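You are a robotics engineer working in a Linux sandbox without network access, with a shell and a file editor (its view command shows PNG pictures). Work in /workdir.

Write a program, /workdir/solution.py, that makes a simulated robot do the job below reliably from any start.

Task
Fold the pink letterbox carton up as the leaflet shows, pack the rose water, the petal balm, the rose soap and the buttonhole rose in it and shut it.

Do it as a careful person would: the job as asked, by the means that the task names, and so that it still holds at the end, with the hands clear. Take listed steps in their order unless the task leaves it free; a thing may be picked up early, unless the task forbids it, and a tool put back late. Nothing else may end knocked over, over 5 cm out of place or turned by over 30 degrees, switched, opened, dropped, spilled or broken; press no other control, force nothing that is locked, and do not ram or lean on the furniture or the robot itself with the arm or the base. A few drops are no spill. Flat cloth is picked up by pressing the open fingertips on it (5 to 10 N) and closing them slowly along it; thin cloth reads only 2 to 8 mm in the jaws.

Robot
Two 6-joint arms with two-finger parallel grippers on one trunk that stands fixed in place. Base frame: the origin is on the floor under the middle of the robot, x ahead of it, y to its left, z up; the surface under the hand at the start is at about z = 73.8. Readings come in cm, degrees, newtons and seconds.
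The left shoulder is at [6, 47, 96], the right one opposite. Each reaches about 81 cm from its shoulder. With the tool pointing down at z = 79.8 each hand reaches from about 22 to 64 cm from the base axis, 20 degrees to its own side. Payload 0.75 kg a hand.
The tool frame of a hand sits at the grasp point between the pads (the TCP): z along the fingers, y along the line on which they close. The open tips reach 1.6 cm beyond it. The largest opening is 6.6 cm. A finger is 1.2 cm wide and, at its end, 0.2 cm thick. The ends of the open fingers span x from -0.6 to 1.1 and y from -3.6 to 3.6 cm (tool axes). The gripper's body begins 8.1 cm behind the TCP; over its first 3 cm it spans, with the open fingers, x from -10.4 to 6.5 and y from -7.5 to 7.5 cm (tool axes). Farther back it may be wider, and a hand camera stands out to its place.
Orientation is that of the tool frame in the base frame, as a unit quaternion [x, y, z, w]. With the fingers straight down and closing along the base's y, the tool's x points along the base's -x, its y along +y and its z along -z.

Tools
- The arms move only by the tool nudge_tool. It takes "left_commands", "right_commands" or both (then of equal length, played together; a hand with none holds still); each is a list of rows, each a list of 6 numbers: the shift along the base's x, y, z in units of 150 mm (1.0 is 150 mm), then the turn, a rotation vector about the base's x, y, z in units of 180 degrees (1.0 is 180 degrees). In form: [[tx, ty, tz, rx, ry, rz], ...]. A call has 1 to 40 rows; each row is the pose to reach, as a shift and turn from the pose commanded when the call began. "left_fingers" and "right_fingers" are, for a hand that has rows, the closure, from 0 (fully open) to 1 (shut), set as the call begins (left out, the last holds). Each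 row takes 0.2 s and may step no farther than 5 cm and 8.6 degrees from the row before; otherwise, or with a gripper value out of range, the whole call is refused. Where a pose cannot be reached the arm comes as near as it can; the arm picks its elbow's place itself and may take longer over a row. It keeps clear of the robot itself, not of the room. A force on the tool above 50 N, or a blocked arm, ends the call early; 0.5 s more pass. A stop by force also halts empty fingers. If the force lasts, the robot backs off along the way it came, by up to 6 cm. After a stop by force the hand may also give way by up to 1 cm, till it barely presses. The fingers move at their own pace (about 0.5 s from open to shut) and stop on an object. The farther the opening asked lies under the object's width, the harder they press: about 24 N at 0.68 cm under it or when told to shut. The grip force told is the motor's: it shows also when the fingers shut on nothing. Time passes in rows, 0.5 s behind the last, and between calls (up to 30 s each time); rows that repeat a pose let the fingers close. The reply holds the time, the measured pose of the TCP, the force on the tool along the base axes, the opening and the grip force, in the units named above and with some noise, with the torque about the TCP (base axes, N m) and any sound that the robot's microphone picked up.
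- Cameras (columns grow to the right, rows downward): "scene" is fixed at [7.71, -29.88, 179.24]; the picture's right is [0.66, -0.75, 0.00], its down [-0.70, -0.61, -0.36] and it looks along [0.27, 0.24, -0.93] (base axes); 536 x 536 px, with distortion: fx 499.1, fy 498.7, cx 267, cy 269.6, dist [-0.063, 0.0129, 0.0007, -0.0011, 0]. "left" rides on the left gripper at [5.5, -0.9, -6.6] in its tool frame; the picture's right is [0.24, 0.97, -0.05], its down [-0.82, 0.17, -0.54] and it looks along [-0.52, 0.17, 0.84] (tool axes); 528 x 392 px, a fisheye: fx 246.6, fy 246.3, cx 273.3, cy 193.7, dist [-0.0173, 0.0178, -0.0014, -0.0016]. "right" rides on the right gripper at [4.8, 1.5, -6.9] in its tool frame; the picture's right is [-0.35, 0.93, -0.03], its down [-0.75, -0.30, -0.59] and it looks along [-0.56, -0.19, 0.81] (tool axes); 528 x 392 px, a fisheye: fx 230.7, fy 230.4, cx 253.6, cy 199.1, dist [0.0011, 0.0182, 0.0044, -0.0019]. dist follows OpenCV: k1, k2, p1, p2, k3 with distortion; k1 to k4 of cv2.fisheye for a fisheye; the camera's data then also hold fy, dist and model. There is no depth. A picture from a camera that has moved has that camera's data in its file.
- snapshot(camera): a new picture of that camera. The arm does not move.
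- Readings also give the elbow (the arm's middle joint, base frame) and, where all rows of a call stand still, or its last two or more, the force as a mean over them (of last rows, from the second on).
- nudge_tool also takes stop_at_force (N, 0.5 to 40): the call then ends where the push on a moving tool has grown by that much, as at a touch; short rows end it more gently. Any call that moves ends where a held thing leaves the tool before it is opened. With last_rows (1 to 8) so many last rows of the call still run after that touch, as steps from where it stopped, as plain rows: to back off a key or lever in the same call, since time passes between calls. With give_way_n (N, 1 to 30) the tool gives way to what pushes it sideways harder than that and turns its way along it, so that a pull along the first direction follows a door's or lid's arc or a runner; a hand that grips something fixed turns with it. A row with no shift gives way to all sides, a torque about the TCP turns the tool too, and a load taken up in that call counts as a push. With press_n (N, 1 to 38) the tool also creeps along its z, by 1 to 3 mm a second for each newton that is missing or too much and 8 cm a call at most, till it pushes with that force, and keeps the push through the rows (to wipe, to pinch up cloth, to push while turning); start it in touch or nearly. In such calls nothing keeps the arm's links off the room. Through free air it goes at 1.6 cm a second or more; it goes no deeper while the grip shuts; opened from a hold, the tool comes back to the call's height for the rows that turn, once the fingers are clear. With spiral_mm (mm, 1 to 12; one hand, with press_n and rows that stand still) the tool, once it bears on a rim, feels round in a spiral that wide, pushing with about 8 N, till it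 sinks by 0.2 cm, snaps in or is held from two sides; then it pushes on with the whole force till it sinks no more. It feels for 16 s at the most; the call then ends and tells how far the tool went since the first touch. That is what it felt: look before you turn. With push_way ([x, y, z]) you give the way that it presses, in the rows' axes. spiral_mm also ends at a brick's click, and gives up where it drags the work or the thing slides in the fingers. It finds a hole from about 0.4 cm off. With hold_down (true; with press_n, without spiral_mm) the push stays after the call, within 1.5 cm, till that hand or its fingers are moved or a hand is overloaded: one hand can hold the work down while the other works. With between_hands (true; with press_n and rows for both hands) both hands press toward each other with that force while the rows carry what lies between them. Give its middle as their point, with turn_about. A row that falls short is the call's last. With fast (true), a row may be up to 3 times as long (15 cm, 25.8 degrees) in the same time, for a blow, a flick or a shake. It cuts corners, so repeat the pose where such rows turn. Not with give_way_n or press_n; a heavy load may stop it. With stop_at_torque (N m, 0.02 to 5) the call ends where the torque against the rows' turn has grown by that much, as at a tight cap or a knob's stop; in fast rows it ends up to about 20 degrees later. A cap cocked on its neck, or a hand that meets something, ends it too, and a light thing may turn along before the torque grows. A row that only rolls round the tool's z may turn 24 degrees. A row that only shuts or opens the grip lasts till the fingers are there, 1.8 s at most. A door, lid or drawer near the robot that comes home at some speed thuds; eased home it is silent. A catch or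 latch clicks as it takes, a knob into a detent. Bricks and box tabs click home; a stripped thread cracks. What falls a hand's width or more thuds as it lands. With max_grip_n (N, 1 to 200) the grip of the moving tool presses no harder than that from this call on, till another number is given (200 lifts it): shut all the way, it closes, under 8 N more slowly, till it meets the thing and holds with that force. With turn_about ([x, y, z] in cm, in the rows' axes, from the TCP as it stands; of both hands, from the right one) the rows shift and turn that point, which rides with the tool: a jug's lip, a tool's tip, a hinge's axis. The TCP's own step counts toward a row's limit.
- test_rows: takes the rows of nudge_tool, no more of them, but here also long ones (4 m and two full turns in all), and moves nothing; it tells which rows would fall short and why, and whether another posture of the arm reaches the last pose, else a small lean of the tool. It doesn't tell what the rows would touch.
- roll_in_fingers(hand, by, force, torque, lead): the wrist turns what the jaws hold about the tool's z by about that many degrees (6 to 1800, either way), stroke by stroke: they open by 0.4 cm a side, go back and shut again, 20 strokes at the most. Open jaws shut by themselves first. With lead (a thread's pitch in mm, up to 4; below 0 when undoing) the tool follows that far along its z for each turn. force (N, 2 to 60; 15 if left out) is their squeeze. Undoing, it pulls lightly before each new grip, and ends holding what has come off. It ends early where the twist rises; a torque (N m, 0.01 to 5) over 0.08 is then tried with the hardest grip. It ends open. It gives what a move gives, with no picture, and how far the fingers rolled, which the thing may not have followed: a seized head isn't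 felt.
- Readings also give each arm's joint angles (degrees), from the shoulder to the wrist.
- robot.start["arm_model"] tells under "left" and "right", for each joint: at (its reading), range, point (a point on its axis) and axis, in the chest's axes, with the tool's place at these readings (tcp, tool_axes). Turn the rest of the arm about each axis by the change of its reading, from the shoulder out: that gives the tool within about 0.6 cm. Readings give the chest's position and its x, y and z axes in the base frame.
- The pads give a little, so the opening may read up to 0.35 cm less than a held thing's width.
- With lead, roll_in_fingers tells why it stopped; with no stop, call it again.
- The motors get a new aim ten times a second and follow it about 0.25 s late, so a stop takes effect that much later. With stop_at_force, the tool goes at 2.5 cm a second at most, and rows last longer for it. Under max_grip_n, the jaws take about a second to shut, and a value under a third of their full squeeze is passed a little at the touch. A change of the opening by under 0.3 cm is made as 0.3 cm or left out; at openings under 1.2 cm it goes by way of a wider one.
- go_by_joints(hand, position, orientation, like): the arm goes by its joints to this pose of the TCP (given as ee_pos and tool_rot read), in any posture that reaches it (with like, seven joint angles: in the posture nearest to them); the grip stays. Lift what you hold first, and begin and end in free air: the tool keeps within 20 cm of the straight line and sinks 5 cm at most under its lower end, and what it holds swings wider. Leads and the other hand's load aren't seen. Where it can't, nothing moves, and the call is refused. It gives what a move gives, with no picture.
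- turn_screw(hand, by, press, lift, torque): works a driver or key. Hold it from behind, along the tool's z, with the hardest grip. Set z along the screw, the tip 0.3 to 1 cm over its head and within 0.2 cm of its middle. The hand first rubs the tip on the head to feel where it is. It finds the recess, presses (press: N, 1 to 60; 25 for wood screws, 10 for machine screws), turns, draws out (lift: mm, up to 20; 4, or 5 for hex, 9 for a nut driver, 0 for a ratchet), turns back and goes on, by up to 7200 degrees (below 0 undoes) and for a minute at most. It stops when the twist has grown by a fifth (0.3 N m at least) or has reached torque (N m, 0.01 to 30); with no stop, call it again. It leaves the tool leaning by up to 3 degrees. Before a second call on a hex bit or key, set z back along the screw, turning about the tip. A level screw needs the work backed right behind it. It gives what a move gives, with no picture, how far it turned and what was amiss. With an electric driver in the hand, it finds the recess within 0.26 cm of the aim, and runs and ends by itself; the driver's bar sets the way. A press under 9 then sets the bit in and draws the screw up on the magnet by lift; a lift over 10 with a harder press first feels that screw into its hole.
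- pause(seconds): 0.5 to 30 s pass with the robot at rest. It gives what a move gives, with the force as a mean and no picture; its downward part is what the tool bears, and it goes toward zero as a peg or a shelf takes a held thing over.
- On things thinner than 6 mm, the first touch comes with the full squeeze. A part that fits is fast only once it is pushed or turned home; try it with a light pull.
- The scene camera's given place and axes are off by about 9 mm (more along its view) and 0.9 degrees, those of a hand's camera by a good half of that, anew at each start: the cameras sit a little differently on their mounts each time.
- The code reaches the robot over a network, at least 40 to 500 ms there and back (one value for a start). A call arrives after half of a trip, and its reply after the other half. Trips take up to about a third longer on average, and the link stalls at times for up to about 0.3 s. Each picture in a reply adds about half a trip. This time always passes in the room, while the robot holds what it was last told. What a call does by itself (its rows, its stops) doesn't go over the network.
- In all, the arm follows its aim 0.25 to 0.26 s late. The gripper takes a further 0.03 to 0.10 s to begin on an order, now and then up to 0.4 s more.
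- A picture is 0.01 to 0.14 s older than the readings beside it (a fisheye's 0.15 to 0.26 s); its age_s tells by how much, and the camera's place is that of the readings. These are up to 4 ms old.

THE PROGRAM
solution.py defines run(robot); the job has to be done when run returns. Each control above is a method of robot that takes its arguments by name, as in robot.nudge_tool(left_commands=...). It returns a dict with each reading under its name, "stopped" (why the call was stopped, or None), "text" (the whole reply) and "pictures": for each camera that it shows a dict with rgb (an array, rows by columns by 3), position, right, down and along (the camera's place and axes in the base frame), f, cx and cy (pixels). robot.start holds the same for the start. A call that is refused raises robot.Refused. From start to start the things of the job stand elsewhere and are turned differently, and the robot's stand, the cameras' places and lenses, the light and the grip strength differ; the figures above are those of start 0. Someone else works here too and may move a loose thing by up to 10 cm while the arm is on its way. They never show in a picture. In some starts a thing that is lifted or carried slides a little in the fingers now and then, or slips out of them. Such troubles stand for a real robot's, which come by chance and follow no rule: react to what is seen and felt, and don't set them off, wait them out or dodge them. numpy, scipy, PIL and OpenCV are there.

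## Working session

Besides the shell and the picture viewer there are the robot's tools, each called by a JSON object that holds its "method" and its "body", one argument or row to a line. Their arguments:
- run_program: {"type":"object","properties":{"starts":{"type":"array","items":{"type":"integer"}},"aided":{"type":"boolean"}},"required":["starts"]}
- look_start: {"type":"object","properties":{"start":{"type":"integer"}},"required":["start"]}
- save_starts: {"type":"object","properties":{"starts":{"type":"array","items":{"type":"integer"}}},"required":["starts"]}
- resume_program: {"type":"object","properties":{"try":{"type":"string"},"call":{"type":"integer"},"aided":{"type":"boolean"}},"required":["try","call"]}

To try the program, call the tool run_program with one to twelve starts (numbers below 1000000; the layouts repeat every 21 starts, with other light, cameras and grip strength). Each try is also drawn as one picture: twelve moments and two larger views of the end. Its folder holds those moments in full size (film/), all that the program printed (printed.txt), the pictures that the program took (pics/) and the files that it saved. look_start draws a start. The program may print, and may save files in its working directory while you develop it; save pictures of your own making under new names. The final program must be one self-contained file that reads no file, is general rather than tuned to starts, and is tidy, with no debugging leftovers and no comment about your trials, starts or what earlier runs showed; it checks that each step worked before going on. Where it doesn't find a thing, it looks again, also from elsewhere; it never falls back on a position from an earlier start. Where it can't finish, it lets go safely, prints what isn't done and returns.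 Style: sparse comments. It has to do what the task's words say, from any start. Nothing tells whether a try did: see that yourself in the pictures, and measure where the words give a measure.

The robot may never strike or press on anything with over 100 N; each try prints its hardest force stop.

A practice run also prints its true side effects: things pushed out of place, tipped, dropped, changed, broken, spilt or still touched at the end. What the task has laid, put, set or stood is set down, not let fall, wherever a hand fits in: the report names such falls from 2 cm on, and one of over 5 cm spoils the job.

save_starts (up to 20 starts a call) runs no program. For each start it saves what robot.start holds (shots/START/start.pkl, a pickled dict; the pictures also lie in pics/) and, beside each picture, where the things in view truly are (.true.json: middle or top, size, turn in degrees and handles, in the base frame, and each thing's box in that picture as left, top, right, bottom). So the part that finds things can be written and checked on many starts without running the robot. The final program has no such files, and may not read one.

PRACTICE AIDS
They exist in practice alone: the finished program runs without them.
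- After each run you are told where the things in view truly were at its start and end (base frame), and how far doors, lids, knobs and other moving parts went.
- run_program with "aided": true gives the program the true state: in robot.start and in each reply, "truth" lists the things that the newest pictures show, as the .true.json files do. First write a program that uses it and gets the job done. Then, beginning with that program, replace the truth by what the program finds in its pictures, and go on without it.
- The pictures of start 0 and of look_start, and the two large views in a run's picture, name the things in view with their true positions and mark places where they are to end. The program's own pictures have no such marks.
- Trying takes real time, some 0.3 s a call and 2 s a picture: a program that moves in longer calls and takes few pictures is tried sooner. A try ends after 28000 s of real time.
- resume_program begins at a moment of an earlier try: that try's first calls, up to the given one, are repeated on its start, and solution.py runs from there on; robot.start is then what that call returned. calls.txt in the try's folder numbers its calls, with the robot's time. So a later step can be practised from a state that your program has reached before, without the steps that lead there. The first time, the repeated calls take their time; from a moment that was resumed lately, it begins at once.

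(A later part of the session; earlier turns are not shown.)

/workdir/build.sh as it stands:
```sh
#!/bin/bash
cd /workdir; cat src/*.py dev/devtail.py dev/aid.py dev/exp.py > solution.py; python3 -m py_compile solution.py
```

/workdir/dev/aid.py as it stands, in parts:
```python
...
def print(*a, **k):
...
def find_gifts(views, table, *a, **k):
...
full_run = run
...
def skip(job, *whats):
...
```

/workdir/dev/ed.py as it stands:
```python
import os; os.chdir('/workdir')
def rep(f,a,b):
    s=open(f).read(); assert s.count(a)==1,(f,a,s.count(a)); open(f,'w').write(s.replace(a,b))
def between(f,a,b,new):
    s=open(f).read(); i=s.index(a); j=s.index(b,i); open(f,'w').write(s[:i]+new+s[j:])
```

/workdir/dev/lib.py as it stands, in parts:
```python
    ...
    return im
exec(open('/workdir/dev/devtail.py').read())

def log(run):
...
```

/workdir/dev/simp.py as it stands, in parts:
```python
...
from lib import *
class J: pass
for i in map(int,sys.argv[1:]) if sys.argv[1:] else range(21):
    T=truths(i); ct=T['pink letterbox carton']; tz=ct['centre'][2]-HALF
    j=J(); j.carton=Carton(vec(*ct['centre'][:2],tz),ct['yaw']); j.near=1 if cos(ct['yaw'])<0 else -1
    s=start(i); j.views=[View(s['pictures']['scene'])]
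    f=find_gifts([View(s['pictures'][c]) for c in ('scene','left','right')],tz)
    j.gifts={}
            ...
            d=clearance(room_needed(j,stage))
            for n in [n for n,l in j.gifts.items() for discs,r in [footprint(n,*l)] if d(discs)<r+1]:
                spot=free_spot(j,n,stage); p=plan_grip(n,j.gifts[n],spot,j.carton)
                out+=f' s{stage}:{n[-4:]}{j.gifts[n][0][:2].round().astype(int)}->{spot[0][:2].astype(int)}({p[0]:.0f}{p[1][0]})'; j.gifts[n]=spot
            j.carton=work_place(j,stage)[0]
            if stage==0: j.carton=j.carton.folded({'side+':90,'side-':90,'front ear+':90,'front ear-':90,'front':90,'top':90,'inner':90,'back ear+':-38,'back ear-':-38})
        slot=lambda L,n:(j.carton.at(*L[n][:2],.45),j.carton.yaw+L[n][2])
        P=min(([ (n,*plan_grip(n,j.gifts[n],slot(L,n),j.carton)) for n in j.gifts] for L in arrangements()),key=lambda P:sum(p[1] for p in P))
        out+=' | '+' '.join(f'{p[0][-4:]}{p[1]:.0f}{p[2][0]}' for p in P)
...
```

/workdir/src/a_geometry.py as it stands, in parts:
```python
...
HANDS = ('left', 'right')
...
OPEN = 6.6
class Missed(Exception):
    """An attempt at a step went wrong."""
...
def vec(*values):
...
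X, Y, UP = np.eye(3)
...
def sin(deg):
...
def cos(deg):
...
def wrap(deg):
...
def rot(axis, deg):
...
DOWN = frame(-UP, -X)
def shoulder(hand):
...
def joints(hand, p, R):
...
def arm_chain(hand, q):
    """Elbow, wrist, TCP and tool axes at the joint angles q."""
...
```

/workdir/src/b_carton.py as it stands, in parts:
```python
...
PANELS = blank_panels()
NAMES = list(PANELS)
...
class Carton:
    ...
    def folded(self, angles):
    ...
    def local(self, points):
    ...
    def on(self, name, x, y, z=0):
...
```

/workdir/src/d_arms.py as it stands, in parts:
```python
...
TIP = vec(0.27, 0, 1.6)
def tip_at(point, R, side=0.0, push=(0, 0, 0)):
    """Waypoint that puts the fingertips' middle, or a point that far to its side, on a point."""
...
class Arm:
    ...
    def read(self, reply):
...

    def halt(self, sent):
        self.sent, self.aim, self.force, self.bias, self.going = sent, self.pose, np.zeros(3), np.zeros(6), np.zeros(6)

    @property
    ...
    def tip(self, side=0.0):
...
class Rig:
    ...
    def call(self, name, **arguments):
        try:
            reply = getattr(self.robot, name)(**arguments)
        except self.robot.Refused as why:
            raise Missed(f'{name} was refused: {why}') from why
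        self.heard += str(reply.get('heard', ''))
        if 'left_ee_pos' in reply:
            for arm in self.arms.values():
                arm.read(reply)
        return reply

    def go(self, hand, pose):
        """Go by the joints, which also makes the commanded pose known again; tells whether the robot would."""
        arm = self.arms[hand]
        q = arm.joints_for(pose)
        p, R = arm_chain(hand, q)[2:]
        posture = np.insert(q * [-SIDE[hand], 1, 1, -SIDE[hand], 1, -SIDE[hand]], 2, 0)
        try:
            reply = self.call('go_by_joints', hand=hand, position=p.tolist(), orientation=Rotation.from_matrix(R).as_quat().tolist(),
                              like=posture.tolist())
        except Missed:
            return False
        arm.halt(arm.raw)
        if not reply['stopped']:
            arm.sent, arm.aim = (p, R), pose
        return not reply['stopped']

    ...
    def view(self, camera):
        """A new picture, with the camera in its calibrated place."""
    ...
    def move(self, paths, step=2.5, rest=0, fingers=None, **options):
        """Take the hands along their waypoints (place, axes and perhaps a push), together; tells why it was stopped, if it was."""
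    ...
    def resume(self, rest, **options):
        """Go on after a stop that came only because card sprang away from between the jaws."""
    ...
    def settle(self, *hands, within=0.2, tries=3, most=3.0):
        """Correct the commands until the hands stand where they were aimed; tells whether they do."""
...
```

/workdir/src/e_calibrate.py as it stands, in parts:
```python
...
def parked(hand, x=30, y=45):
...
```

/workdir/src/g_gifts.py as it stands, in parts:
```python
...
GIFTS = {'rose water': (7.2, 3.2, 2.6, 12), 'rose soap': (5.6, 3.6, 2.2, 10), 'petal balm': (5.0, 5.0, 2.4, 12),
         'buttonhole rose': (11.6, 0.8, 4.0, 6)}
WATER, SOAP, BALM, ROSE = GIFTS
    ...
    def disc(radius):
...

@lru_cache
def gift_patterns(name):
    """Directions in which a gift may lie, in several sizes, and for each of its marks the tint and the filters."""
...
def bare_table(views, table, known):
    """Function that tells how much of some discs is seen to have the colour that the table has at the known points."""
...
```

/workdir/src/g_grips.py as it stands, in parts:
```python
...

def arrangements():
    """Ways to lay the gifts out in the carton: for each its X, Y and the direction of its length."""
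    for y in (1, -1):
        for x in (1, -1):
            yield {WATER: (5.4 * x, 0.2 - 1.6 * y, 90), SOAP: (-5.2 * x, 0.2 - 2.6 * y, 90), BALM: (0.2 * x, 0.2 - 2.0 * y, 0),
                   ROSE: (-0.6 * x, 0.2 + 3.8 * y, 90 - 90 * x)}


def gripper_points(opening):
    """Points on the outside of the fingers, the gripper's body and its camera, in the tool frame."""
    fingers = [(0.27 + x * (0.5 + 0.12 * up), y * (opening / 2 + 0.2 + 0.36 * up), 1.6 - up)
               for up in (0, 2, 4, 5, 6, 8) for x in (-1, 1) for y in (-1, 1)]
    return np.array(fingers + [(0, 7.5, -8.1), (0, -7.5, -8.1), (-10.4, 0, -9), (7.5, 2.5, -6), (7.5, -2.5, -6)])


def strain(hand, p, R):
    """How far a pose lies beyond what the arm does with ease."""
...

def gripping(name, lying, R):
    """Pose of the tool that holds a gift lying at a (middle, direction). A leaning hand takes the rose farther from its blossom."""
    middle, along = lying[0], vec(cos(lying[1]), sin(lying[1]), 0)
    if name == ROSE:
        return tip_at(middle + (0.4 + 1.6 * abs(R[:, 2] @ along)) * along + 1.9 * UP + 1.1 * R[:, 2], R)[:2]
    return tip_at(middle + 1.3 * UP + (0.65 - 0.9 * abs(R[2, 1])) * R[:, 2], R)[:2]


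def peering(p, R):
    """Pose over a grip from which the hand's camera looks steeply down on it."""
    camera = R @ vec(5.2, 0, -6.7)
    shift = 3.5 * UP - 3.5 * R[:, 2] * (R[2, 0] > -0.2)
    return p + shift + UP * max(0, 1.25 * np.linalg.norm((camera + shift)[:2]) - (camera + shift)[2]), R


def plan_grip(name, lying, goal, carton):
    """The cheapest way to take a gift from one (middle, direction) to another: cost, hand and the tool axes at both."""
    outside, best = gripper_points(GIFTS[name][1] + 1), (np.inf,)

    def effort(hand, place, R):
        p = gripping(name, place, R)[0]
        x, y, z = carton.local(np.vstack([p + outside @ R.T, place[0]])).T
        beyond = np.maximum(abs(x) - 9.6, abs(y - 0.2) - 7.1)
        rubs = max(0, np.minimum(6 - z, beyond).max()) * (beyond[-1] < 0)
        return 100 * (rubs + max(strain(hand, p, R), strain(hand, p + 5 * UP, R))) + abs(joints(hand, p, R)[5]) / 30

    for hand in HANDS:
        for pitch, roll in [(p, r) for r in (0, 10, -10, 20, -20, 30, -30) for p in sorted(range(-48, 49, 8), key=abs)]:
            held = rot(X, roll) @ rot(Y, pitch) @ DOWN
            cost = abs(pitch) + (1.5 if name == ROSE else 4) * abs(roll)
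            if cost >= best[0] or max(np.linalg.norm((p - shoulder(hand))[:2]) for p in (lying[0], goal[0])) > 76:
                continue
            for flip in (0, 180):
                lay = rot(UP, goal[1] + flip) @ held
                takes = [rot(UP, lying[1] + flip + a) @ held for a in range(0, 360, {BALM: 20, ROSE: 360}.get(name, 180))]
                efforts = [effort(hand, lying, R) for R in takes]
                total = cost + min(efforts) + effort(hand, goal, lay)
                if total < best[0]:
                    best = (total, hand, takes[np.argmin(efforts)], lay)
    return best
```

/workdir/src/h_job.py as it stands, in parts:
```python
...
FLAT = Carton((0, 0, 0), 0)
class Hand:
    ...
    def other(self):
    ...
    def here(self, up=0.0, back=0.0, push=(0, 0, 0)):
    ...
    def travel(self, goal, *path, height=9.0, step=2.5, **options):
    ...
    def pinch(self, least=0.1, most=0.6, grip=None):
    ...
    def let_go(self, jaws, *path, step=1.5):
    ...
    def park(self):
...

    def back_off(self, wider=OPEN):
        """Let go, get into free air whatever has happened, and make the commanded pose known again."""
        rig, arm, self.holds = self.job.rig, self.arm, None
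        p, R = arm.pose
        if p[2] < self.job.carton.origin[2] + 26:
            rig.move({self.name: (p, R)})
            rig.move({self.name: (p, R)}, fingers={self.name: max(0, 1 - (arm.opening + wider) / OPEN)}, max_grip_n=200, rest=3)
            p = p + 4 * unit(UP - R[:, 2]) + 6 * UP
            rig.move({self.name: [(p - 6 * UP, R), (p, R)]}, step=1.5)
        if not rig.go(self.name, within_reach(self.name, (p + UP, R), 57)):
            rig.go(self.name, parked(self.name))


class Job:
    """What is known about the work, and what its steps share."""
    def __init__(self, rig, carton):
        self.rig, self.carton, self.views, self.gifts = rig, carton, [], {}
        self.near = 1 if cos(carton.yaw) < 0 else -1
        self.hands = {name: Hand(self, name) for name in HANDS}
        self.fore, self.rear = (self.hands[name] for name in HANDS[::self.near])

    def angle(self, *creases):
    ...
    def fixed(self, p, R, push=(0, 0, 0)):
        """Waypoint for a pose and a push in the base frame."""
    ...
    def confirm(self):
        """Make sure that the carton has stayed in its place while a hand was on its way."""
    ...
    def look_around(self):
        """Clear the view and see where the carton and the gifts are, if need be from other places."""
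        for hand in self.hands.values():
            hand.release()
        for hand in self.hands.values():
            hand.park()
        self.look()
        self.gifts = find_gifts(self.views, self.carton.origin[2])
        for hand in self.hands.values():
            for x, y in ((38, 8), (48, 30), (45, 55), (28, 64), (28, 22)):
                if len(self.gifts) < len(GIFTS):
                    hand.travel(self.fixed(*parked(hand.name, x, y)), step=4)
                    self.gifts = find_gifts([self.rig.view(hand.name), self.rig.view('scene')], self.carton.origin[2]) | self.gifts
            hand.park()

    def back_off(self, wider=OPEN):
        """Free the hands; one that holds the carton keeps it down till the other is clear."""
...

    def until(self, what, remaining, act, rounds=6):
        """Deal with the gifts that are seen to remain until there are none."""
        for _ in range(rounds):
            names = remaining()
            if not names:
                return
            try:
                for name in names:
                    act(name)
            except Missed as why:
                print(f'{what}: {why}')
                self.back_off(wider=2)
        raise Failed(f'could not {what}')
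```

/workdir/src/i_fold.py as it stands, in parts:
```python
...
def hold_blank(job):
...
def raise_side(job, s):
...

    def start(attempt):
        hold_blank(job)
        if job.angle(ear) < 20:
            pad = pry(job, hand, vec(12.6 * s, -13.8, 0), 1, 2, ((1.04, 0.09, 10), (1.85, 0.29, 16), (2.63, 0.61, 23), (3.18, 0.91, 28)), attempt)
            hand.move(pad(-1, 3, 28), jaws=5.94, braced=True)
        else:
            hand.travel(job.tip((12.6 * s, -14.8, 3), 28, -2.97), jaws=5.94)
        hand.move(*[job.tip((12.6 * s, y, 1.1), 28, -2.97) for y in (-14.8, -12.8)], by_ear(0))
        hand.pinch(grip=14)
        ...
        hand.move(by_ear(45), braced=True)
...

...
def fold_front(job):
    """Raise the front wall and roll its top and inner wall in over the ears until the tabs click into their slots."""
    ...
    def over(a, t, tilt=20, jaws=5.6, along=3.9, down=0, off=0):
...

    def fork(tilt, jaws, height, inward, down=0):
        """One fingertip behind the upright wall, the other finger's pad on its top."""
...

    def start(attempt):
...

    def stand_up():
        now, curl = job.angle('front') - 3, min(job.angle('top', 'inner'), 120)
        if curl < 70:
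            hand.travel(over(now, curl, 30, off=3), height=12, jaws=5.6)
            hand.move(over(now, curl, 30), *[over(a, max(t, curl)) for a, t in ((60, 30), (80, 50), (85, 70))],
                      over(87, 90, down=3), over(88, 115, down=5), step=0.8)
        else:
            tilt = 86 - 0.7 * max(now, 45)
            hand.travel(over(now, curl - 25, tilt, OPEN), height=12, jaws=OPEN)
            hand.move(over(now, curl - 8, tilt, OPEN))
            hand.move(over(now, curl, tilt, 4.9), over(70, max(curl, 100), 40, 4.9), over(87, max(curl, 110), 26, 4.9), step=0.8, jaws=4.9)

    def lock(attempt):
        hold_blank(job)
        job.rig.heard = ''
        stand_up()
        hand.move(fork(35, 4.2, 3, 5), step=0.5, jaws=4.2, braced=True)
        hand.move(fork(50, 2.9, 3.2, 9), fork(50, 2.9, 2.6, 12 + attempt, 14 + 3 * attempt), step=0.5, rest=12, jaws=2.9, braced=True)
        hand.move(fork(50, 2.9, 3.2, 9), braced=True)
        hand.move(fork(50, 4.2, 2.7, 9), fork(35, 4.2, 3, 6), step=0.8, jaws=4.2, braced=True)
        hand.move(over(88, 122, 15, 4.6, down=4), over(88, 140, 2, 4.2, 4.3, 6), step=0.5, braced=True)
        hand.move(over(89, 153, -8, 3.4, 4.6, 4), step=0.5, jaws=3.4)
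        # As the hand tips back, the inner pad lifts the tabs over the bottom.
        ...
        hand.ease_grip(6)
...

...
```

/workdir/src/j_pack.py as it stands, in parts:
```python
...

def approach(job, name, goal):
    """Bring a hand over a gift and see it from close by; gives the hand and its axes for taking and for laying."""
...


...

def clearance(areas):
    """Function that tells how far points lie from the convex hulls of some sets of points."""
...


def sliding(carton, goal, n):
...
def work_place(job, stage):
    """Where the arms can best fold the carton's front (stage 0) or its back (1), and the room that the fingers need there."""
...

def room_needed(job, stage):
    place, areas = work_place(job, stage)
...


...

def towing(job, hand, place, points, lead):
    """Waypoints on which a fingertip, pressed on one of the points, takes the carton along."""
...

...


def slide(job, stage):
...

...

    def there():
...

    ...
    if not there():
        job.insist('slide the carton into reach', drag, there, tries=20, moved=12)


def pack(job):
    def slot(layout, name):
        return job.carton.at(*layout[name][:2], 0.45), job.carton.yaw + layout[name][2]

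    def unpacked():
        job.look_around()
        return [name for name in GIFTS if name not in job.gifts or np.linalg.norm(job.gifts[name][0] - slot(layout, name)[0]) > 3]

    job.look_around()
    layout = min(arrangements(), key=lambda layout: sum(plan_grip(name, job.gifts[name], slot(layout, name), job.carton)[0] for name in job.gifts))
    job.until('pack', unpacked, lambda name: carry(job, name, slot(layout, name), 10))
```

```bash
cd /workdir
cat > /tmp/e.py <<'E'
import sys; sys.path.insert(0,'/workdir/dev')
from ed import *
rep('src/d_arms.py',"""    def halt(self, sent):
        self.sent, self.aim, self.force, self.bias, self.going = sent, self.pose, np.zeros(3), np.zeros(6), np.zeros(6)
""","""    def halt(self, sent=None):
        \"\"\"Take note that a move has ended early; after a stop the robot commands what keeps the arm in its place.\"\"\"
        self.sent = sent or arm_chain(self.hand, self.q - self.sag)[2:]
        self.aim, self.force, self.bias, self.going = self.pose, np.zeros(3), np.zeros(6), np.zeros(6)
""")
s=open('src/d_arms.py').read().replace('arm.halt(arm.raw)','arm.halt()')
s=s.replace("""        for arm in self.arms.values():
            arm.sent = arm.raw
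""","""        for arm in self.arms.values():
            arm.sent = arm_chain(arm.hand, arm.q - arm.sag)[2:]
""")
open('src/d_arms.py','w').write(s)
between('src/i_fold.py',"    def fork(","    def start(attempt):\n        hold_blank(job)\n        if job.angle('front', 'top'",'''    def by_top(a, t, force=0, off=0):
        """A push this near to the wall's narrow top bends the top's crease rather than the inner wall's."""
        point = FLAT.folded({'front': a, 'top': t, 'inner': 22}).on('inner', 0, -15.4, -0.2)
        return job.tip(point - off * Y, 46, 1.55, force * vec(0, cos(0.75 * t), -sin(0.75 * t)))

''')
between('src/i_fold.py',"    def stand_up():","        hand.move(over(89, 153",'''    def stand_up():
        now, curl = job.angle('front') - 3, min(job.angle('top', 'inner'), 120)
        if curl < 70:
            hand.travel(by_top(now, 15, off=6), height=12, jaws=3.1)
            hand.move(by_top(now, 15), by_top(60, 20, 2), by_top(80, 25, 3), *[by_top(90, t, 8) for t in (30, 55, 80, 100)],
                      step=0.6, rest=12, braced=True)
            hand.move(by_top(90, 80, 4), braced=True)
        else:
            tilt = 86 - 0.7 * max(now, 45)
            hand.travel(over(now, curl - 25, tilt, OPEN), height=12, jaws=OPEN)
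            hand.move(over(now, curl - 8, tilt, OPEN))
            hand.move(over(now, curl, tilt, 4.9), over(70, max(curl, 100), 40, 4.9), step=0.8, jaws=4.9)

    def lock(attempt):
        hold_blank(job)
        job.rig.heard = ''
        stand_up()
        hand.move(over(87, 112, 28, 4.9), over(88, 122, 12, 4.9, down=5), step=0.8, jaws=4.9, braced=True)
        hand.move(over(88, 140, 2, 4.2, 4.3, 7), step=0.5, jaws=4.2)
''')
rep('src/i_fold.py',"over(89, 153, -8, 3.4, 4.6, 4)","over(89, 153, -8, 3.4, 4.6, 5)")
E
python3 /tmp/e.py; cat > dev/exp.py <<'E'
def run(robot):
    t = robot.start['time_s']
    if t < 1: return full_run(robot)
    job = resume(robot)
    inner = Job.insist
    Job.insist = lambda self, *a, **k: inner(self, *a, **dict(k, tries=1))
    skip(job, 'lift the front wall')
    try: fold_front(job)
    except Failed: pass
E
./build.sh
```

```text
(no output)
```

{"method": "resume_program", "body": {
  "try": "085_start3",
  "call": 182,
  "aided": true
}}

```text
start 3: the program ran to its end; ended at 478 s after 16 calls; force stops 0; side effects: giftbox is still touched; picture: runs/087_start3/film.png
truly, at the start (base frame, cm): pink letterbox carton middle [36.4, -15.2, 73.6], turned 149.0 degrees; rose water middle [44.1, 21.2, 74.7], turned -162.0 degrees; pink letterbox carton inside top [36.4, -15.4, 73.8], turned 149.0 degrees; petal balm middle [32.8, 20.6, 74.7], turned -156.0 degrees; rose soap middle [23.6, -54.5, 74.6], turned -84.0 degrees; buttonhole rose middle [48.1, -55.6, 76.1], turned -109.0 degrees; pink letterbox carton right front ear middle [31.1, 0.6, 73.6], turned to -0.0 degrees (shut 90.0, open 0.0); pink letterbox carton right side middle [25.5, -8.6, 73.6], turned to 0.0 degrees (shut 90.0,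 open 0.0); pink letterbox carton front wall middle [42.1, -6.0, 73.6], turned to -0.0 degrees (shut 90.0, open 0.0); pink letterbox carton wall top middle [43.6, -3.4, 73.6], turned to -0.0 degrees (shut 90.0, open 0.0); pink letterbox carton inner wall middle [45.1, -0.9, 73.6], turned to -0.0 degrees (shut 90.0, open 0.0); pink letterbox carton right back ear middle [19.9, -17.8, 73.6], turned to 0.0 degrees (shut 90.0, open 0.0); pink letterbox carton left lid wing middle [35.4, -39.7, 73.6], turned to 0.0 degrees (shut 90.0, open 0.0); pink letterbox carton back wall middle [30.8, -24.5, 73.6], turned to -0.0 degrees (shut 90.0, open 0.0); pink letterbox carton left back ear middle [41.8, -31.0, 73.6], turned to 0.0 degrees (shut 90.0, open 0.0); pink letterbox carton lid middle [25.5, -33.3, 73.6], turned to -0.0 degrees (shut 90.0, open 0.0)
truly, at the end (base frame, cm): pink letterbox carton middle [41.7, 4.5, 73.6], turned -179.0 degrees; rose water middle [51.6, 29.8, 74.7], turned -168.0 degrees; pink letterbox carton inside top [41.7, 4.3, 73.8], turned -179.0 degrees; petal balm middle [32.3, 29.7, 74.7], turned -116.0 degrees; rose soap middle [23.6, -54.5, 74.6], turned -84.0 degrees; buttonhole rose middle [48.1, -55.6, 76.1], turned -109.0 degrees; pink letterbox carton wall top middle [41.5, 12.3, 79.0], turned to 79.9 degrees (shut 90.0, open 0.0); pink letterbox carton back wall middle [42.0, -6.3, 73.6], turned to 0.0 degrees (shut 90.0, open 0.0); pink letterbox carton inner wall middle [41.5, 12.0, 76.4], turned to 99.2 degrees (shut 90.0, open 0.0); pink letterbox carton front wall middle [41.5, 12.7, 76.3], turned to 89.6 degrees (shut 90.0, open 0.0); pink letterbox carton right side middle [31.6, 4.3, 76.3], turned to 90.0 degrees (shut 90.0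, open 0.0); pink letterbox carton right back ear middle [29.9, -5.8, 76.3], turned to -40.2 degrees (shut 90.0, open 0.0); pink letterbox carton left side middle [51.9, 4.7, 76.3], turned to 90.0 degrees (shut 90.0, open 0.0); pink letterbox carton left back ear middle [53.9, -5.4, 76.3], turned to -37.2 degrees (shut 90.0, open 0.0); pink letterbox carton lid middle [42.2, -16.6, 73.6], turned to -0.0 degrees (shut 90.0, open 0.0); pink letterbox carton right lid wing middle [30.5, -17.2, 73.6], turned to 0.0 degrees (shut 90.0, open 0.0)
truly, parts that move: pink letterbox carton right front ear turns from 90 (shut) to 0 (open) degrees: -0 at the start, -0 to 93.9 on the way, 89.6 at the end; pink letterbox carton right side turns from 90 (shut) to 0 (open) degrees: 0 at the start, 0 to 90 on the way, 90 at the end; pink letterbox carton front wall turns from 90 (shut) to 0 (open) degrees: -0 at the start, -0 to 90.6 on the way, 89.6 at the end; pink letterbox carton wall top turns from 90 (shut) to 0 (open) degrees: -0 at the start, -0 to 96.9 on the way, 79.9 at the end; pink letterbox carton inner wall turns from 90 (shut) to 0 (open) degrees: -0 at the start, -0 to 112.4 on the way, 99.2 at the end; pink letterbox carton right back ear turns from 90 (shut) to 0 (open) degrees: 0 at the start, -40.2 to 0 on the way, -40.2 at the end; pink letterbox carton left lid wing turns from 90 (shut) to 0 (open) degrees: 0 at the start, 0 to 0 on the way, 0 at the end; pink letterbox carton back wall turns from 90 (shut) to 0 (open) degrees: -0 at the start, -0 to 0.2 on the way, 0 at the end
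```

```bash
cd /workdir/dev && export OMP_NUM_THREADS=1 OPENBLAS_NUM_THREADS=1; python3 show.py 087_start3 183 210 left | cut -c1-200; grep click ../runs/087*/trace.txt
```

```text
183 nudge | l tip[ -0.3 -20.9   3.7] e[-0.3  0.   0. ] tilt46 F[ 6. -1.  4.] o3.0 g0.1 t0 front=38 top=12 inner=22 
184 nudge | l tip[ 0.  -7.2  4.1] e[-0.   0.3  0.3] tilt46 F[ 3. -3. 12.] o3.17 g5.0 t0 front=90 top=59 inner=46 
185 nudge | l tip[ 0.  -7.2  4. ] e[-0.   0.3  0.2] tilt46 F[ 4. -2. 13.] o3.14 g4.4 t0 front=89 top=60 inner=46 
186 nudge | l tip[ 0.  -7.3  4.5] e[-0.   0.2  0.1] tilt46 F[ 3. -1. -2.] o3.1 g3.3 t0 front=89 top=54 inner=37 
187 nudge | l tip[-0.2 -6.8  3.5] e[-0.3 -0.  -0.1] tilt12 F[ 3. -5.  6.] o4.92 g1.0 t0 front=91 top=72 inner=44 
188 nudge | l tip[ 0.2 -7.   2.1] e[ 0.1 -0.1 -0.5] tilt2 F[ 6. -7.  5.] o4.22 g0.7 t0 front=88 top=92 inner=48 
189 nudge | l tip[ 0.1 -7.   1.6] e[ 0.1  0.1 -0.3] tilt-8 F[-1.  0.  1.] o3.37 g0.8 t0 front=90 top=97 inner=55 STOP
190 nudge | l tip[ 0.1 -7.   1.6] e[ 0.1  0.1 -0.3] tilt-8 F[ 3. -4.  5.] o3.37 g0.6 t0 front=90 top=97 inner=55 
191 nudge | l tip[ 0.1 -7.9  1.6] e[ 0.1  0.2 -0.3] tilt-0 F[ 7. -4. -1.] o0.82 g33.4 t0 front=90 top=68 inner=112 
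192 nudge | l tip[ 0.1 -7.9  1.6] e[ 0.1  0.2 -0.3] tilt-0 F[ 4. -2. -0.] o0.89 g7.3 t0 front=90 top=68 inner=112 
193 nudge | l tip[ 0.1 -7.9  0.9] e[ 0.1  0.2 -0.3] tilt-0 F[ 1.  0. 11.] o0.92 g5.9 t0 front=90 top=80 inner=100 
194 nudge | l tip[ 0.2 -7.9  0.8] e[ 0.1  0.2 -0.4] tilt-0 F[-0.  3.  4.] o0.89 g5.4 t0 front=90 top=80 inner=100 
195 nudge | l tip[ 0.2 -8.2  7.8] e[ 0.2 -0.1 -0.4] tilt-1 F[-0.  0. -5.] o6.6 g0.1 t0 front=90 top=80 inner=99 
  !! 193 {'heard': 'click, click'}
```

```bash
cd /workdir/dev && export OMP_NUM_THREADS=1 OPENBLAS_NUM_THREADS=1; cat > sg.py <<'E'
import sys
from lib import *
run,a,b,h,g=sys.argv[1],int(sys.argv[2]),int(sys.argv[3]),sys.argv[4],next(n for n in GIFTS if n.endswith(sys.argv[5]))
ref=pickle.load(open(sorted(glob.glob(f"/workdir/runs/{run}/ck_*.pkl") or glob.glob(f"/workdir/runs/0[89]?_{run.split('_')[1]}/ck_*.pkl"))[0],'rb'))[0]['ref'][0]
for n,name,last,arms,t in log(run):
    if a<=n<=b:
        sent,aim,pose=arms[h]; R=pose[1]
        print(n,name[:5],'tip',(pose[0]+R@TIP-ref).round(1),'e',(pose[0]-aim[0]).round(1),'z',R[:,2].round(2),'y',R[:,1].round(2),'F',vec(*last[h+'_ft_force']).round(),f"o{last[h+'_opening']} g{last[h+'_finger_force']}",*([t[g]['centre'],t[g]['yaw'],t[g]['tilt']] if g in t else []),'STOP'*bool(last['stopped']))
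E
python3 sg.py 085_start3 366 380 right soap | cut -c1-200;python3 sg.py 085_start3 414 414 right soap;  python3 sg.py 085_start6 512 515 left water | cut -c1-200; python3 sg.py 085_start7 52 54 left water | cut -c1-200; python3 sg.py 085_start7 67 76 left water | cut -c1-200
```

```text
366 nudge tip [ 23.9 -54.4   6.1] e [ 0.4 -0.   0.2] z [-0.44 -0.32 -0.84] y [ 0.87  0.09 -0.49] F [2. 1. 3.] o6.57 g0.1 [23.6, -54.5, 74.6] -84.0 0 
367 nudge tip [ 23.5 -54.4   5.8] e [ 0.1 -0.  -0.1] z [-0.45 -0.32 -0.83] y [ 0.86  0.09 -0.5 ] F [2. 0. 4.] o6.57 g0.1 [23.6, -54.5, 74.6] -84.0 0 
369 nudge tip [ 23.8 -54.3   1.9] e [0.1 0.1 0.8] z [-0.45 -0.33 -0.83] y [ 0.86  0.09 -0.5 ] F [-10.   4.  34.] o6.3 g0.0 [23.6, -54.5, 74.6] -84.0 0 
370 nudge tip [ 24.1 -54.3   1.5] e [0.4 0.  0.4] z [-0.44 -0.33 -0.83] y [ 0.86  0.1  -0.5 ] F [-2.  2. 19.] o3.66 g9.0 [23.6, -54.6, 74.6] -84.0 0 
371 nudge tip [ 35.3 -24.5   9. ] e [-10.8 -30.   -0.5] z [ 0.19 -0.29 -0.94] y [-0.33  0.88 -0.34] F [-5. -8.  2.] o0.0 g18.3 [23.4, -54.6, 74.6] -83.0 0 
372 nudge tip [46.7  6.2  9.5] e [-0.2  0.1 -0.1] z [ 0.51  0.22 -0.83] y [-0.86  0.09 -0.5 ] F [-10. -16.   1.] o0.0 g18.0 [23.4, -54.6, 74.6] -83.0 0 
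373 nudge tip [46.7  6.   9.1] e [-0.2 -0.2 -0.5] z [ 0.5   0.22 -0.84] y [-0.86  0.09 -0.49] F [10. 17. -3.] o0.0 g18.4 [23.4, -54.6, 74.6] -83.0 0 
374 nudge tip [47.   6.1  9.9] e [0.1 0.  0.3] z [ 0.5   0.23 -0.83] y [-0.86  0.09 -0.5 ] F [ -9. -15.   1.] o0.0 g18.9 [23.4, -54.6, 74.6] -83.0 0 
375 nudge tip [47.   6.   9.4] e [ 0.1 -0.1 -0.2] z [ 0.5   0.22 -0.84] y [-0.86  0.09 -0.5 ] F [-2. -5.  2.] o0.0 g18.1 [23.4, -54.6, 74.6] -83.0 0 
379 nudge tip [47.3  6.2  1.9] e [0.3 0.  0.3] z [ 0.51  0.23 -0.83] y [-0.86  0.09 -0.5 ] F [-4. -8.  4.] o0.0 g18.7 
380 nudge tip [47.1  6.1 10.1] e [ 0.2 -0.  -0.4] z [ 0.5   0.22 -0.84] y [-0.86  0.09 -0.49] F [-1. -2. -6.] o4.69 g0.0 
414 nudge tip [ 23.6 -54.6   2.1] e [0.1 0.1 0.9] z [-0.41 -0.46 -0.79] y [ 0.86  0.09 -0.5 ] F [1. 2. 7.] o6.47 g0.0 [23.4, -54.6, 74.6] -83.0 0 STOP
512 nudge tip [67.  18.   1.7] e [ 0.  -0.   0.5] z [ 0.61  0.04 -0.79] y [ 0.68 -0.53  0.5 ] F [-12.   6.   7.] o6.19 g0.0 [67.7, 18.5, 76.1] 51.0 0 
513 nudge tip [67.1 18.   1.2] e [0.1 0.  0.1] z [ 0.62  0.03 -0.79] y [ 0.68 -0.53  0.51] F [-2. -0.  5.] o4.07 g11.6 [67.8, 18.6, 76.2] 53.0 1 
514 nudge tip [67.2 18.   1.3] e [ 0.1 -0.   0. ] z [ 0.62  0.03 -0.78] y [ 0.67 -0.53  0.51] F [11. -7.  4.] o4.07 g11.3 [67.9, 18.5, 76.2] 53.0 2 
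515 nudge tip [67.3 17.9  1.7] e [ 0.2 -0.2  0.4] z [ 0.63  0.03 -0.78] y [ 0.67 -0.54  0.52] F [ 6. -4.  4.] o5.95 g0.0 [67.9, 18.5, 76.1] 53.0 0 
52 nudge tip [56.7 26.5  0.6] e [-0.1  0.1 -0.2] z [ 0.03 -0.64 -0.77] y [-1.   -0.03 -0.01] F [-10.   2.   4.] o6.19 g0.1 [56.4, 27.9, 75.8] 93.0 0 
53 nudge tip [56.9 26.5  0.6] e [ 0.1 -0.  -0.2] z [ 0.03 -0.64 -0.77] y [-1.   -0.04 -0.01] F [-6.  2.  3.] o3.36 g10.3 [56.5, 27.9, 75.8] 93.0 0 
54 nudge tip [58.1 24.6  6.4] e [-4.1  4.6 -0.9] z [-0.   -0.64 -0.77] y [-1.   -0.03  0.03] F [14. -2. -4.] o1.85 g0.0 [56.1, 27.0, 75.8] 120.0 0 STOP
67 nudge tip [57.1 25.9  0.5] e [-0.1  0.1 -0.2] z [ 0.2  -0.35 -0.92] y [0.87 0.5  0.  ] F [ 2. -0.  3.] o6.19 g0.0 [56.1, 27.0, 75.8] 120.0 0 
68 nudge tip [57.1 25.8  0.6] e [-0.1  0.  -0.1] z [ 0.2  -0.35 -0.91] y [0.87 0.49 0.  ] F [-2.  1.  3.] o3.36 g9.4 [56.2, 27.0, 75.8] 120.0 0 
69 nudge tip [62.  18.4  6.9] e [-0.3  0.2 -0.3] z [ 0.2  -0.35 -0.92] y [ 0.87  0.5  -0.01] F [-16.   8.   0.] o3.36 g9.9 [61.1, 19.7, 82.2] 120.0 1 
70 nudge tip [62.3 18.2  7.1] e [ 0.  -0.  -0.1] z [ 0.2  -0.35 -0.91] y [ 0.87  0.5  -0.  ] F [-15.   8.   0.] o3.36 g9.7 [61.4, 19.5, 82.4] 120.0 0 
74 nudge tip [62.2 17.9  0.5] e [-0.  -0.3 -0.2] z [ 0.2  -0.35 -0.91] y [0.87 0.49 0.  ] F [-1.  0.  2.] o3.36 g9.8 [61.3, 19.2, 75.8] 120.0 0 
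75 nudge tip [62.3 17.9  9.5] e [-0.  -0.3 -0.2] z [ 0.2  -0.35 -0.91] y [0.87 0.5  0.  ] F [-2.  0. -5.] o4.38 g0.1 [61.3, 19.2, 75.8] 120.0 0 
76 nudge tip [33.9 30.2  7.8] e [-0.  -0.   0.1] z [ 0.01  0.   -1.  ] y [0.64 0.77 0.01] F [ 3. -1.  4.] o6.58 g0.1 [61.3, 19.2, 75.8] 120.0 0 
```

```bash
cd /workdir
cat > /tmp/e.py <<'E'
import sys; sys.path.insert(0,'/workdir/dev')
from ed import *
rep('src/i_fold.py',".on('inner', 0, -15.4, -0.2)",".on('inner', 0, -15.25, -0.2)")
rep('src/i_fold.py',"by_top(90, t, 8) for","by_top(90, t, 10) for")
between('src/g_grips.py',"def gripping(","def peering",'''def gripping(name, lying, R):
    """Pose of the tool that holds a gift lying at a (middle, direction). A leaning hand takes the rose farther from its blossom."""
    middle, along = lying[0], vec(cos(lying[1]), sin(lying[1]), 0)
    if name == ROSE:
        return tip_at(middle + (0.4 + 1.6 * abs(R[:, 2] @ along)) * along + (1.9 + 0.6 * abs(R[2, 1])) * UP + 1.1 * R[:, 2], R)[:2]
    return tip_at(middle + 1.3 * UP + (0.65 - 1.6 * abs(R[2, 1])) * R[:, 2], R)[:2]


def footprint(name, middle, along):
    """A gift as a row of discs: their middles and their radius."""
    length, width = GIFTS[name][:2]
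    radius = max(width, 4.4 * (name == ROSE)) / 2
    return middle[:2] + np.linspace(radius - length / 2, length / 2 - radius, 5)[:, None] * [cos(along), sin(along)], radius


''')
s=open('src/g_grips.py').read(); s=s[:s.index('def plan_grip')]+'''def plan_grip(job, name, goal, dragged=False):
    """The cheapest way to take a gift to a (middle, direction): cost, hand and the tool axes for taking and for laying.
    A gift that is only dragged may be held askew."""
    lying, best = job.gifts[name], (np.inf,)
    others = np.vstack([(0, 0)] + [footprint(other, *place)[0] for other, place in job.gifts.items() if other != name])

    def effort(hand, place, R, opening):
        p = gripping(name, place, R)[0]
        points = np.vstack([p + gripper_points(opening) @ R.T, place[0]])
        x, y, z = job.carton.local(points).T
        beyond = np.maximum(abs(x) - 9.6, abs(y - 0.2) - 7.1)
        if beyond[-1] > 0:
            beyond = np.maximum(np.minimum(11 - abs(x), 20 - abs(y - 11)), 2.8 - np.linalg.norm(points[:, None, :2] - others, axis=2).min(1))
        rubs = max(0, np.minimum(6 - z, beyond)[:-1].max())
        return 100 * (rubs + max(strain(hand, p, R), strain(hand, p + 5 * UP, R))) + abs(joints(hand, p, R)[5]) / 30

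    rolls = {BALM: 0, ROSE: 30}.get(name, 20 * dragged)
    flips = [a for a in range(0, 360, 20) if a % 180 == 0 or dragged and (name == BALM or abs(sin(a)) < 0.7)]
    for hand in HANDS:
        if max(np.linalg.norm((p - shoulder(hand))[:2]) for p in (lying[0], goal[0])) > 76:
            continue
        for cost, pitch, roll, flip in sorted((abs(pitch) + 1.5 * abs(roll) + 60 * abs(sin(flip)) * (name != BALM), pitch, roll, flip)
                                              for pitch in range(-48, 49, 8) for roll in range(-rolls, rolls + 1, 10) for flip in flips):
            if cost >= best[0]:
                break
            held = rot(UP, flip) @ rot(X, roll) @ rot(Y, pitch) @ DOWN
            takes = [rot(UP, lying[1] + a) @ held for a in range(0, 360, 360 if dragged else {BALM: 20, ROSE: 360}.get(name, 180))]
            efforts, lay = [effort(hand, lying, R, OPEN) for R in takes], rot(UP, goal[1]) @ held
            cost += min(efforts) + effort(hand, goal, lay, GIFTS[name][1] + 1)
            if cost < best[0]:
                best = (cost, hand, takes[np.argmin(efforts)], lay)
    return best


'''
s=s.replace("def gripper_points(opening):","@lru_cache\ndef gripper_points(opening):")
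s=s.replace("def arrangements():","EASY = 90\n\n\ndef arrangements():")
open('src/g_grips.py','w').write(s)
between('src/j_pack.py',"def approach(","def clearance",'''def approach(job, name, goal, dragged):
    """Bring a hand over a gift and see it from close by; gives the hand and its axes for taking and for laying."""
    for _ in range(4):
        middle, along = job.gifts[name]
        plan = plan_grip(job, name, goal, dragged)
        if plan[0] > EASY + 80 + 150 * dragged:
            raise Missed(f'the {name} is out of reach')
        hand, take, lay = job.hands[plan[1]], *plan[2:]
        hand.other.park()
        hand.travel(job.fixed(*peering(*gripping(name, job.gifts[name], take))), height=14, step=4, jaws=OPEN)
        job.rig.settle(hand.name, within=0.3)
        seen = find_gifts([job.rig.view(hand.name)], middle[2], (middle[:2] - 13, middle[:2] + 13), lenience=0.2)
        if name not in seen:
            raise Missed(f'the {name} is not where it seemed')
        job.gifts[name] = seen[name]
        twist = {BALM: 0, ROSE: wrap(seen[name][1] - along)}.get(name, wrap(2 * (seen[name][1] - along)) / 2)
        if np.linalg.norm(seen[name][0] - middle) < 1.5 and abs(twist) < 12:
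            return hand, rot(UP, twist) @ take, lay
    raise Missed(f'the {name} does not lie still')


def carry(job, name, goal, height):
    """Take a gift to a (middle, direction) and set it down there; with no height, along the table."""
    def at(place, R, up=0.0):
        return job.fixed(gripping(name, place, R)[0] + up * UP, R)

    def move(*path, **options):
        hand.move(*path, **options)
        if hand.arm.opening < least:
            raise Missed(f'the {name} has slipped out')

    _, width, _, force = GIFTS[name]
    hand, take, lay = approach(job, name, goal, not height)
    lying, least = job.gifts[name], 0.9 * width - 0.47
    hand.move(at(lying, take, 4), at(lying, take), step=1.2, jaws=width + 3 - 2 * abs(take[2, 1]))
    hand.pinch(least, (1.1 if height else 1.5) * width + 0.5, force)
    try:
        move(at(lying, take, 1.2 if height else 0.2), rest=2)
        if height:
            hand.travel(at(goal, lay, height - 2), height=height)
            job.rig.settle(hand.name)
            job.confirm()
        move(at(goal, lay))
    except Missed:
        if hand.arm.opening > least and height:
            hand.move(hand.here(up=3))
            job.rig.go(hand.name, (gripping(name, lying, take)[0] + 12 * UP, take))
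            hand.travel(at(lying, take), step=1.2)
        raise
    hand.let_go(hand.arm.opening + 1, at(goal, lay, 9))
    job.gifts[name] = goal


''')
between('src/j_pack.py',"def room_needed","def towing",'''def outline(*cartons):
    return np.array([c.on(name, x, y) for c in cartons for name in NAMES for x, y in PANELS[name][3]])


def room_needed(job, stage):
    place, areas = work_place(job, stage)
    return areas + [outline(*sliding(job.carton, place, 12))]


def fetch(job, name):
    """Draw a gift that lies awkwardly for the arms along the table to where it is easier to take."""
    def awkward(p):
        reach = min(np.linalg.norm((p - shoulder(hand))[:2]) for hand in HANDS)
        return max(0, reach - 52, 28 - reach, 31 - p[0])

    def room(p):
        return min(radius + 5, clear(discs + (p - middle)[:2]))

    middle, along = job.gifts[name]
    discs, radius = footprint(name, middle, along)
    clear = clearance([outline(job.carton)] + [footprint(other, *lying)[0] for other, lying in job.gifts.items() if other != name])
    spots = []
    for a in range(0, 360, 15):
        for distance in range(3, 16, 2):
            p = middle + distance * vec(cos(a), sin(a), 0)
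            if room(p) < min(room(middle), radius + 3.5):
                break
            spots.append((5 * awkward(p) - 8 * room(p) + distance, p))
    for _, p in sorted(spots, key=lambda spot: spot[0])[:20]:
        if plan_grip(job, name, (p, along), dragged=True)[0] < EASY + 130:
            return carry(job, name, (p, along), 0)
    raise Missed(f'the {name} is out of reach')


def free_spot(job, name, stage):
    """The nearest place on bare table where a gift is out of the way, if it is easy to take there."""
    middle, along = job.gifts[name]
    others = [footprint(other, *lying)[0] for other, lying in job.gifts.items() if other != name]
    now, later, apart = clearance(room_needed(job, stage)), clearance(room_needed(job, 1)), clearance(others)
    known = clearance([np.vstack([*others, middle[:2], *(area[:, :2] for area in room_needed(job, 0))])])
    around = np.array([lying[0][:2] + 5 * vec(cos(a), sin(a)) for lying in job.gifts.values() for a in range(0, 360, 20)])
    bare = bare_table(job.views, middle[2], around)
    spots = []
    for x in range(30, 66, 2):
        for y in range(-60, 61, 2):
            for twist in {BALM: (0,), ROSE: (0, -45, 45, -90, 90)}.get(name, (0, -45, 45, 90)):
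                spot = vec(x, y, job.carton.origin[2]), along + twist
                discs, radius = footprint(name, *spot)
                if now(discs) > radius + 2.2 and apart(discs) > radius + 6:
                    doubt = max(known(disc[None]) for disc in discs[::2]) + 15 * (1 - bare(discs, radius + 2))
                    far = max(0, np.hypot(x - 6, abs(y) - 47) - 54)
                    spots.append((np.linalg.norm(spot[0] - middle) + abs(twist) / 20 + 0.3 * doubt ** 2 + 3 * far
                                  + 25 * (later(discs) < radius + 2.2), spot))
    return next((spot for _, spot in sorted(spots, key=lambda spot: spot[0])[:25] if plan_grip(job, name, spot)[0] < EASY), None)


def make_room(job, stage):
    """Put the gifts aside that lie where the carton is to go."""
    def in_the_way():
        job.look_around()
        distance = clearance(room_needed(job, stage))
        return [name for name, lying in job.gifts.items() for discs, radius in [footprint(name, *lying)] if distance(discs) < radius + 1]

    def put_aside(name):
        spot = free_spot(job, name, stage)
        carry(job, name, spot, 8.5) if spot else fetch(job, name)

    job.until('make room', in_the_way, put_aside)


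''')
s=open('src/j_pack.py').read(); s=s[:s.index('def pack(job)')]+'''def pack(job):
    def slot(layout, name):
        return job.carton.at(*layout[name][:2], 0.45), job.carton.yaw + layout[name][2]

    def unpacked():
        job.look_around()
        return [name for name in GIFTS
                if (np.linalg.norm(job.gifts[name][0] - slot(layout, name)[0]) > 3 if name in job.gifts else name not in job.packed)]

    def put_in(name):
        job.packed.discard(name)
        if name not in job.gifts:
            raise Missed(f'the {name} is not to be seen')
        if plan_grip(job, name, slot(layout, name))[0] > EASY:
            fetch(job, name)
        carry(job, name, slot(layout, name), 10)
        job.packed.add(name)

    job.look_around()
    layout = min(arrangements(), key=lambda layout: sum(min(2 * EASY, plan_grip(job, name, slot(layout, name))[0]) for name in job.gifts))
    job.until('pack', unpacked, put_in)


'''
s=s.replace("tries=20, moved=12","tries=30, moved=12")
open('src/j_pack.py','w').write(s)
between('src/h_job.py',"        self.gifts = find_gifts(self.views","    def back_off(self, wider=OPEN):\n        \"\"\"Free",'''        *middle, table = self.carton.origin
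        self.gifts = find_gifts(self.views, table)
        if self.packed:
            inside = find_gifts(self.views, table, (vec(*middle) - 9, vec(*middle) + 9), lenience=0.25)
            self.gifts |= {name: inside[name] for name in self.packed & set(inside)}
        for hand in self.hands.values():
            for x, y in ((38, 8), (48, 30), (45, 55), (28, 64), (28, 22)):
                if len(self.packed | set(self.gifts)) < len(GIFTS):
                    hand.travel(self.fixed(*parked(hand.name, x, y)), step=4)
                    self.gifts = find_gifts([self.rig.view(hand.name), self.rig.view('scene')], table) | self.gifts
            hand.park()

''')
rep('src/h_job.py',"self.rig, self.carton, self.views, self.gifts = rig, carton, [], {}","self.rig, self.carton, self.views, self.gifts, self.packed = rig, carton, [], {}, set()")
rep('src/h_job.py',"rounds=6","rounds=10")
between('dev/simp.py',"            for n in [n for n,l","            j.carton=work",'''            for n in [n for n,l in j.gifts.items() for discs,r in [footprint(n,*l)] if d(discs)<r+1]:
                for _ in range(3):
                    spot=free_spot(j,n,stage)
                    if spot: break
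                    fetch(j,n)
                carry(j,n,spot,stage+1)
''')
between('dev/simp.py',"        P=min(","    except",'''        L=min(arrangements(),key=lambda L:sum(min(2*EASY,plan_grip(j,n,slot(L,n))[0]) for n in j.gifts)); out+=' |'
        for n in j.gifts:
            for _ in range(3):
                if plan_grip(j,n,slot(L,n))[0]>EASY: fetch(j,n)
            carry(j,n,slot(L,n),10)
''')
rep('dev/simp.py',"class J: pass\n",'''class J: pass
def carry(j,n,spot,h):
    global out
    p=plan_grip(j,n,spot,not h)
    out+=f' {n[-4:]}'+(f'{"FAB"[h]}{j.gifts[n][0][:2].round().astype(int)}>{spot[0][:2].astype(int)}' if h<5 else '')+f'({p[0]:.0f}{p[1][0]})'; j.gifts[n]=spot
''')
E
python3 /tmp/e.py; ./build.sh; cd dev; export OMP_NUM_THREADS=1 OPENBLAS_NUM_THREADS=1; python3 simp.py
```

```text
0 c[33. -1.] 143: soapA[45 26]>[52 30](5l) balmA[58 20]>[32 30](10l) roseB[ 46 -42]>[ 42 -44](2r) | ater(29r) soap(4l) balm(10l) rose(2r) 1s
1 c[43. 27.] 154: balmA[ 36 -21]>[ 58 -28](2r) roseA[ 60 -16]>[ 64 -18](49r) | ater(52l) soap(2l) balm(53r) rose(68r) 2sTraceback (most recent call last):
  File "/workdir/dev/simp.py", line 31, in <module>
    fetch(j,n)
    ~~~~~^^^^^
  File "/workdir/src/j_pack.py", line 109, in fetch
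    return carry(job, name, (p, along), 0)
  File "/workdir/src/j_pack.py", line 35, in carry
    hand, take, lay = approach(job, name, goal, not height)
                      ~~~~~~~~^^^^^^^^^^^^^^^^^^^^^^^^^^^^^
  File "/workdir/src/j_pack.py", line 10, in approach
    hand, take, lay = job.hands[plan[1]], *plan[2:]
                      ^^^^^^^^^
AttributeError: 'J' object has no attribute 'hands'
```

```bash
cd /workdir/dev; export OMP_NUM_THREADS=1 OPENBLAS_NUM_THREADS=1; sed -i 's/^for i in map/import lib; lib.carry=carry\nfor i in map/' simp.py; python3 simp.py
```

```text
0 c[33. -1.] 143: soapA[45 26]>[52 30](5l) balmA[58 20]>[32 30](10l) roseB[ 46 -42]>[ 42 -44](2r) | ater(29r) soap(4l) balm(10l) rose(2r) 1s
1 c[43. 27.] 154: balmA[ 36 -21]>[ 58 -28](2r) roseA[ 60 -16]>[ 64 -18](49r) | ater(52l) soap(2l) balm(53r) rose(68r) 2s
2 c[43.  1.] 142: balmA[45 27]>[32 42](3l) roseA[ 43 -36]>[ 36 -38](4r) roseF[ 36 -38]>[ 39 -38](4r) roseB[ 39 -38]>[30 18](87r) | ater(7l) soap(21r) balm(20l) rose(7l) 3s
3 c[ 36. -15.] 149: aterA[44 21]>[52 30](3l) balmA[33 21]>[32 30](2l) | ater(3l) soapF[ 24 -54]>[ 31 -59](62r) soap(29r) balm(10l) rose(4r) 1s
4 c[46.  5.] 179: balmA[42 28]>[34 32](1l) roseA[ 51 -31]>[ 50 -38](16r) | ater(3l) soap(29r) balm(10l) rose(5r) 1s
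5 c[47. 16.] -176: balmA[ 42 -27]>[ 56 -32](3r) roseF[ 68 -11]>[ 60 -24](142r) roseA[ 60 -24]>[ 64 -24](42r) | ater(2l) soap(29l) balm(42r) rose(36r) 5s
6 c[ 43. -16.] -5: soapA[34 18]>[58 30](89l) | aterF[68 18]>[61 22](89l) aterF[62 22]>[62 24](52l) aterF[62 25]>[60 22](61l) ater(155l) soap(2l) balm(20r) rose(6r) 2s
7 c[ 41. -15.] -11: balmA[34 30]>[34 34](0l) aterB[56 28]>[60 16](38l) balmB[34 34]>[30 38](0l) | aterF[60 16]>[60 31](33l) ater(20l) soap(13r) balm(12l) rose(2r) 1s
8 c[ 45. -16.] 42: | ater(6r) soap(18l) balmF[71 19]>[60 29](54l) balm(10l) rose(6r) 1s
9 c[43. -3.] 163: balmB[ 46 -41]>[ 38 -44](0r) | ater(3l) soap(28l) balm(35r) rose(5r) 1s
10 c[43. -1.] 153: aterA[41 27]>[34 32](4l) soapA[63 21]>[54 32](28l) | ater(3l) soap(32l) balm(37r) rose(4r) 1s
11 c[48.  3.] 172: aterB[ 35 -35]>[ 46 -44](1r) | ater(29r) soap(2l) balm(70l) rose(2r) 1s
12 c[42.  8.] 175: roseA[ 54 -24]>[ 52 -34](2r) | ater(28r) soap(3l) balm(10l) rose(17r) 1s
13 c[42.  4.] -169: balmA[59 28]>[62 34](10l) roseA[ 58 -31]>[ 56 -34](2r) aterB[ 43 -36]>[ 48 -42](4r) | ater(30r) soap(14l) balm(10l) rose(2r) 1s
14 c[42.  0.] -178: balmA[63 26]>[56 30](16l) roseB[ 39 -37]>[ 50 -40](35r) | ater(2l) soap(30r) balm(10l) rose(4r) 1s
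15 c[42. -0.] -159: aterA[38 30]>[30 30](1l) | ater(2l) soap(27r) balm(10l) rose(4r) 1s
16 c[42.  2.] 180: balmA[34 27]>[30 30](1l) roseA[ 55 -30]>[ 54 -36](17r) | ater(12r) soapF[65 32]>[56 34](20l) soap(30l) balm(10l) rose(5r) 1s
17 c[41. -1.] 161: balmA[45 23]>[52 30](3l) roseB[ 55 -31]>[ 58 -30](12r) | aterF[66 28]>[54 38](35l) ater(30l) soap(13r) balm(10l) rose(4r) 1s
18 c[43.  5.] 168: aterA[54 25]>[56 32](5l) balmA[47 34]>[46 36](2l) soapB[ 41 -41]>[ 54 -34](6r) | ater(4l) soap(31r) balm(10l) rose(4r) 1s
19 c[43.  4.] -179: soapA[ 37 -31]>[ 36 -34](82r) balmA[51 27]>[54 32](1l) roseA[ 49 -33]>[ 52 -36](0r) soapB[ 36 -34]>[ 42 -44](2r) | ater(3l) soap(29r) balm(10l) rose(4r) 2s
20 c[47. 13.] 165: soapA[34 30]>[30 32](6l) | ater(30r) soap(4l) balm(10l) rose(3r) 1s
```

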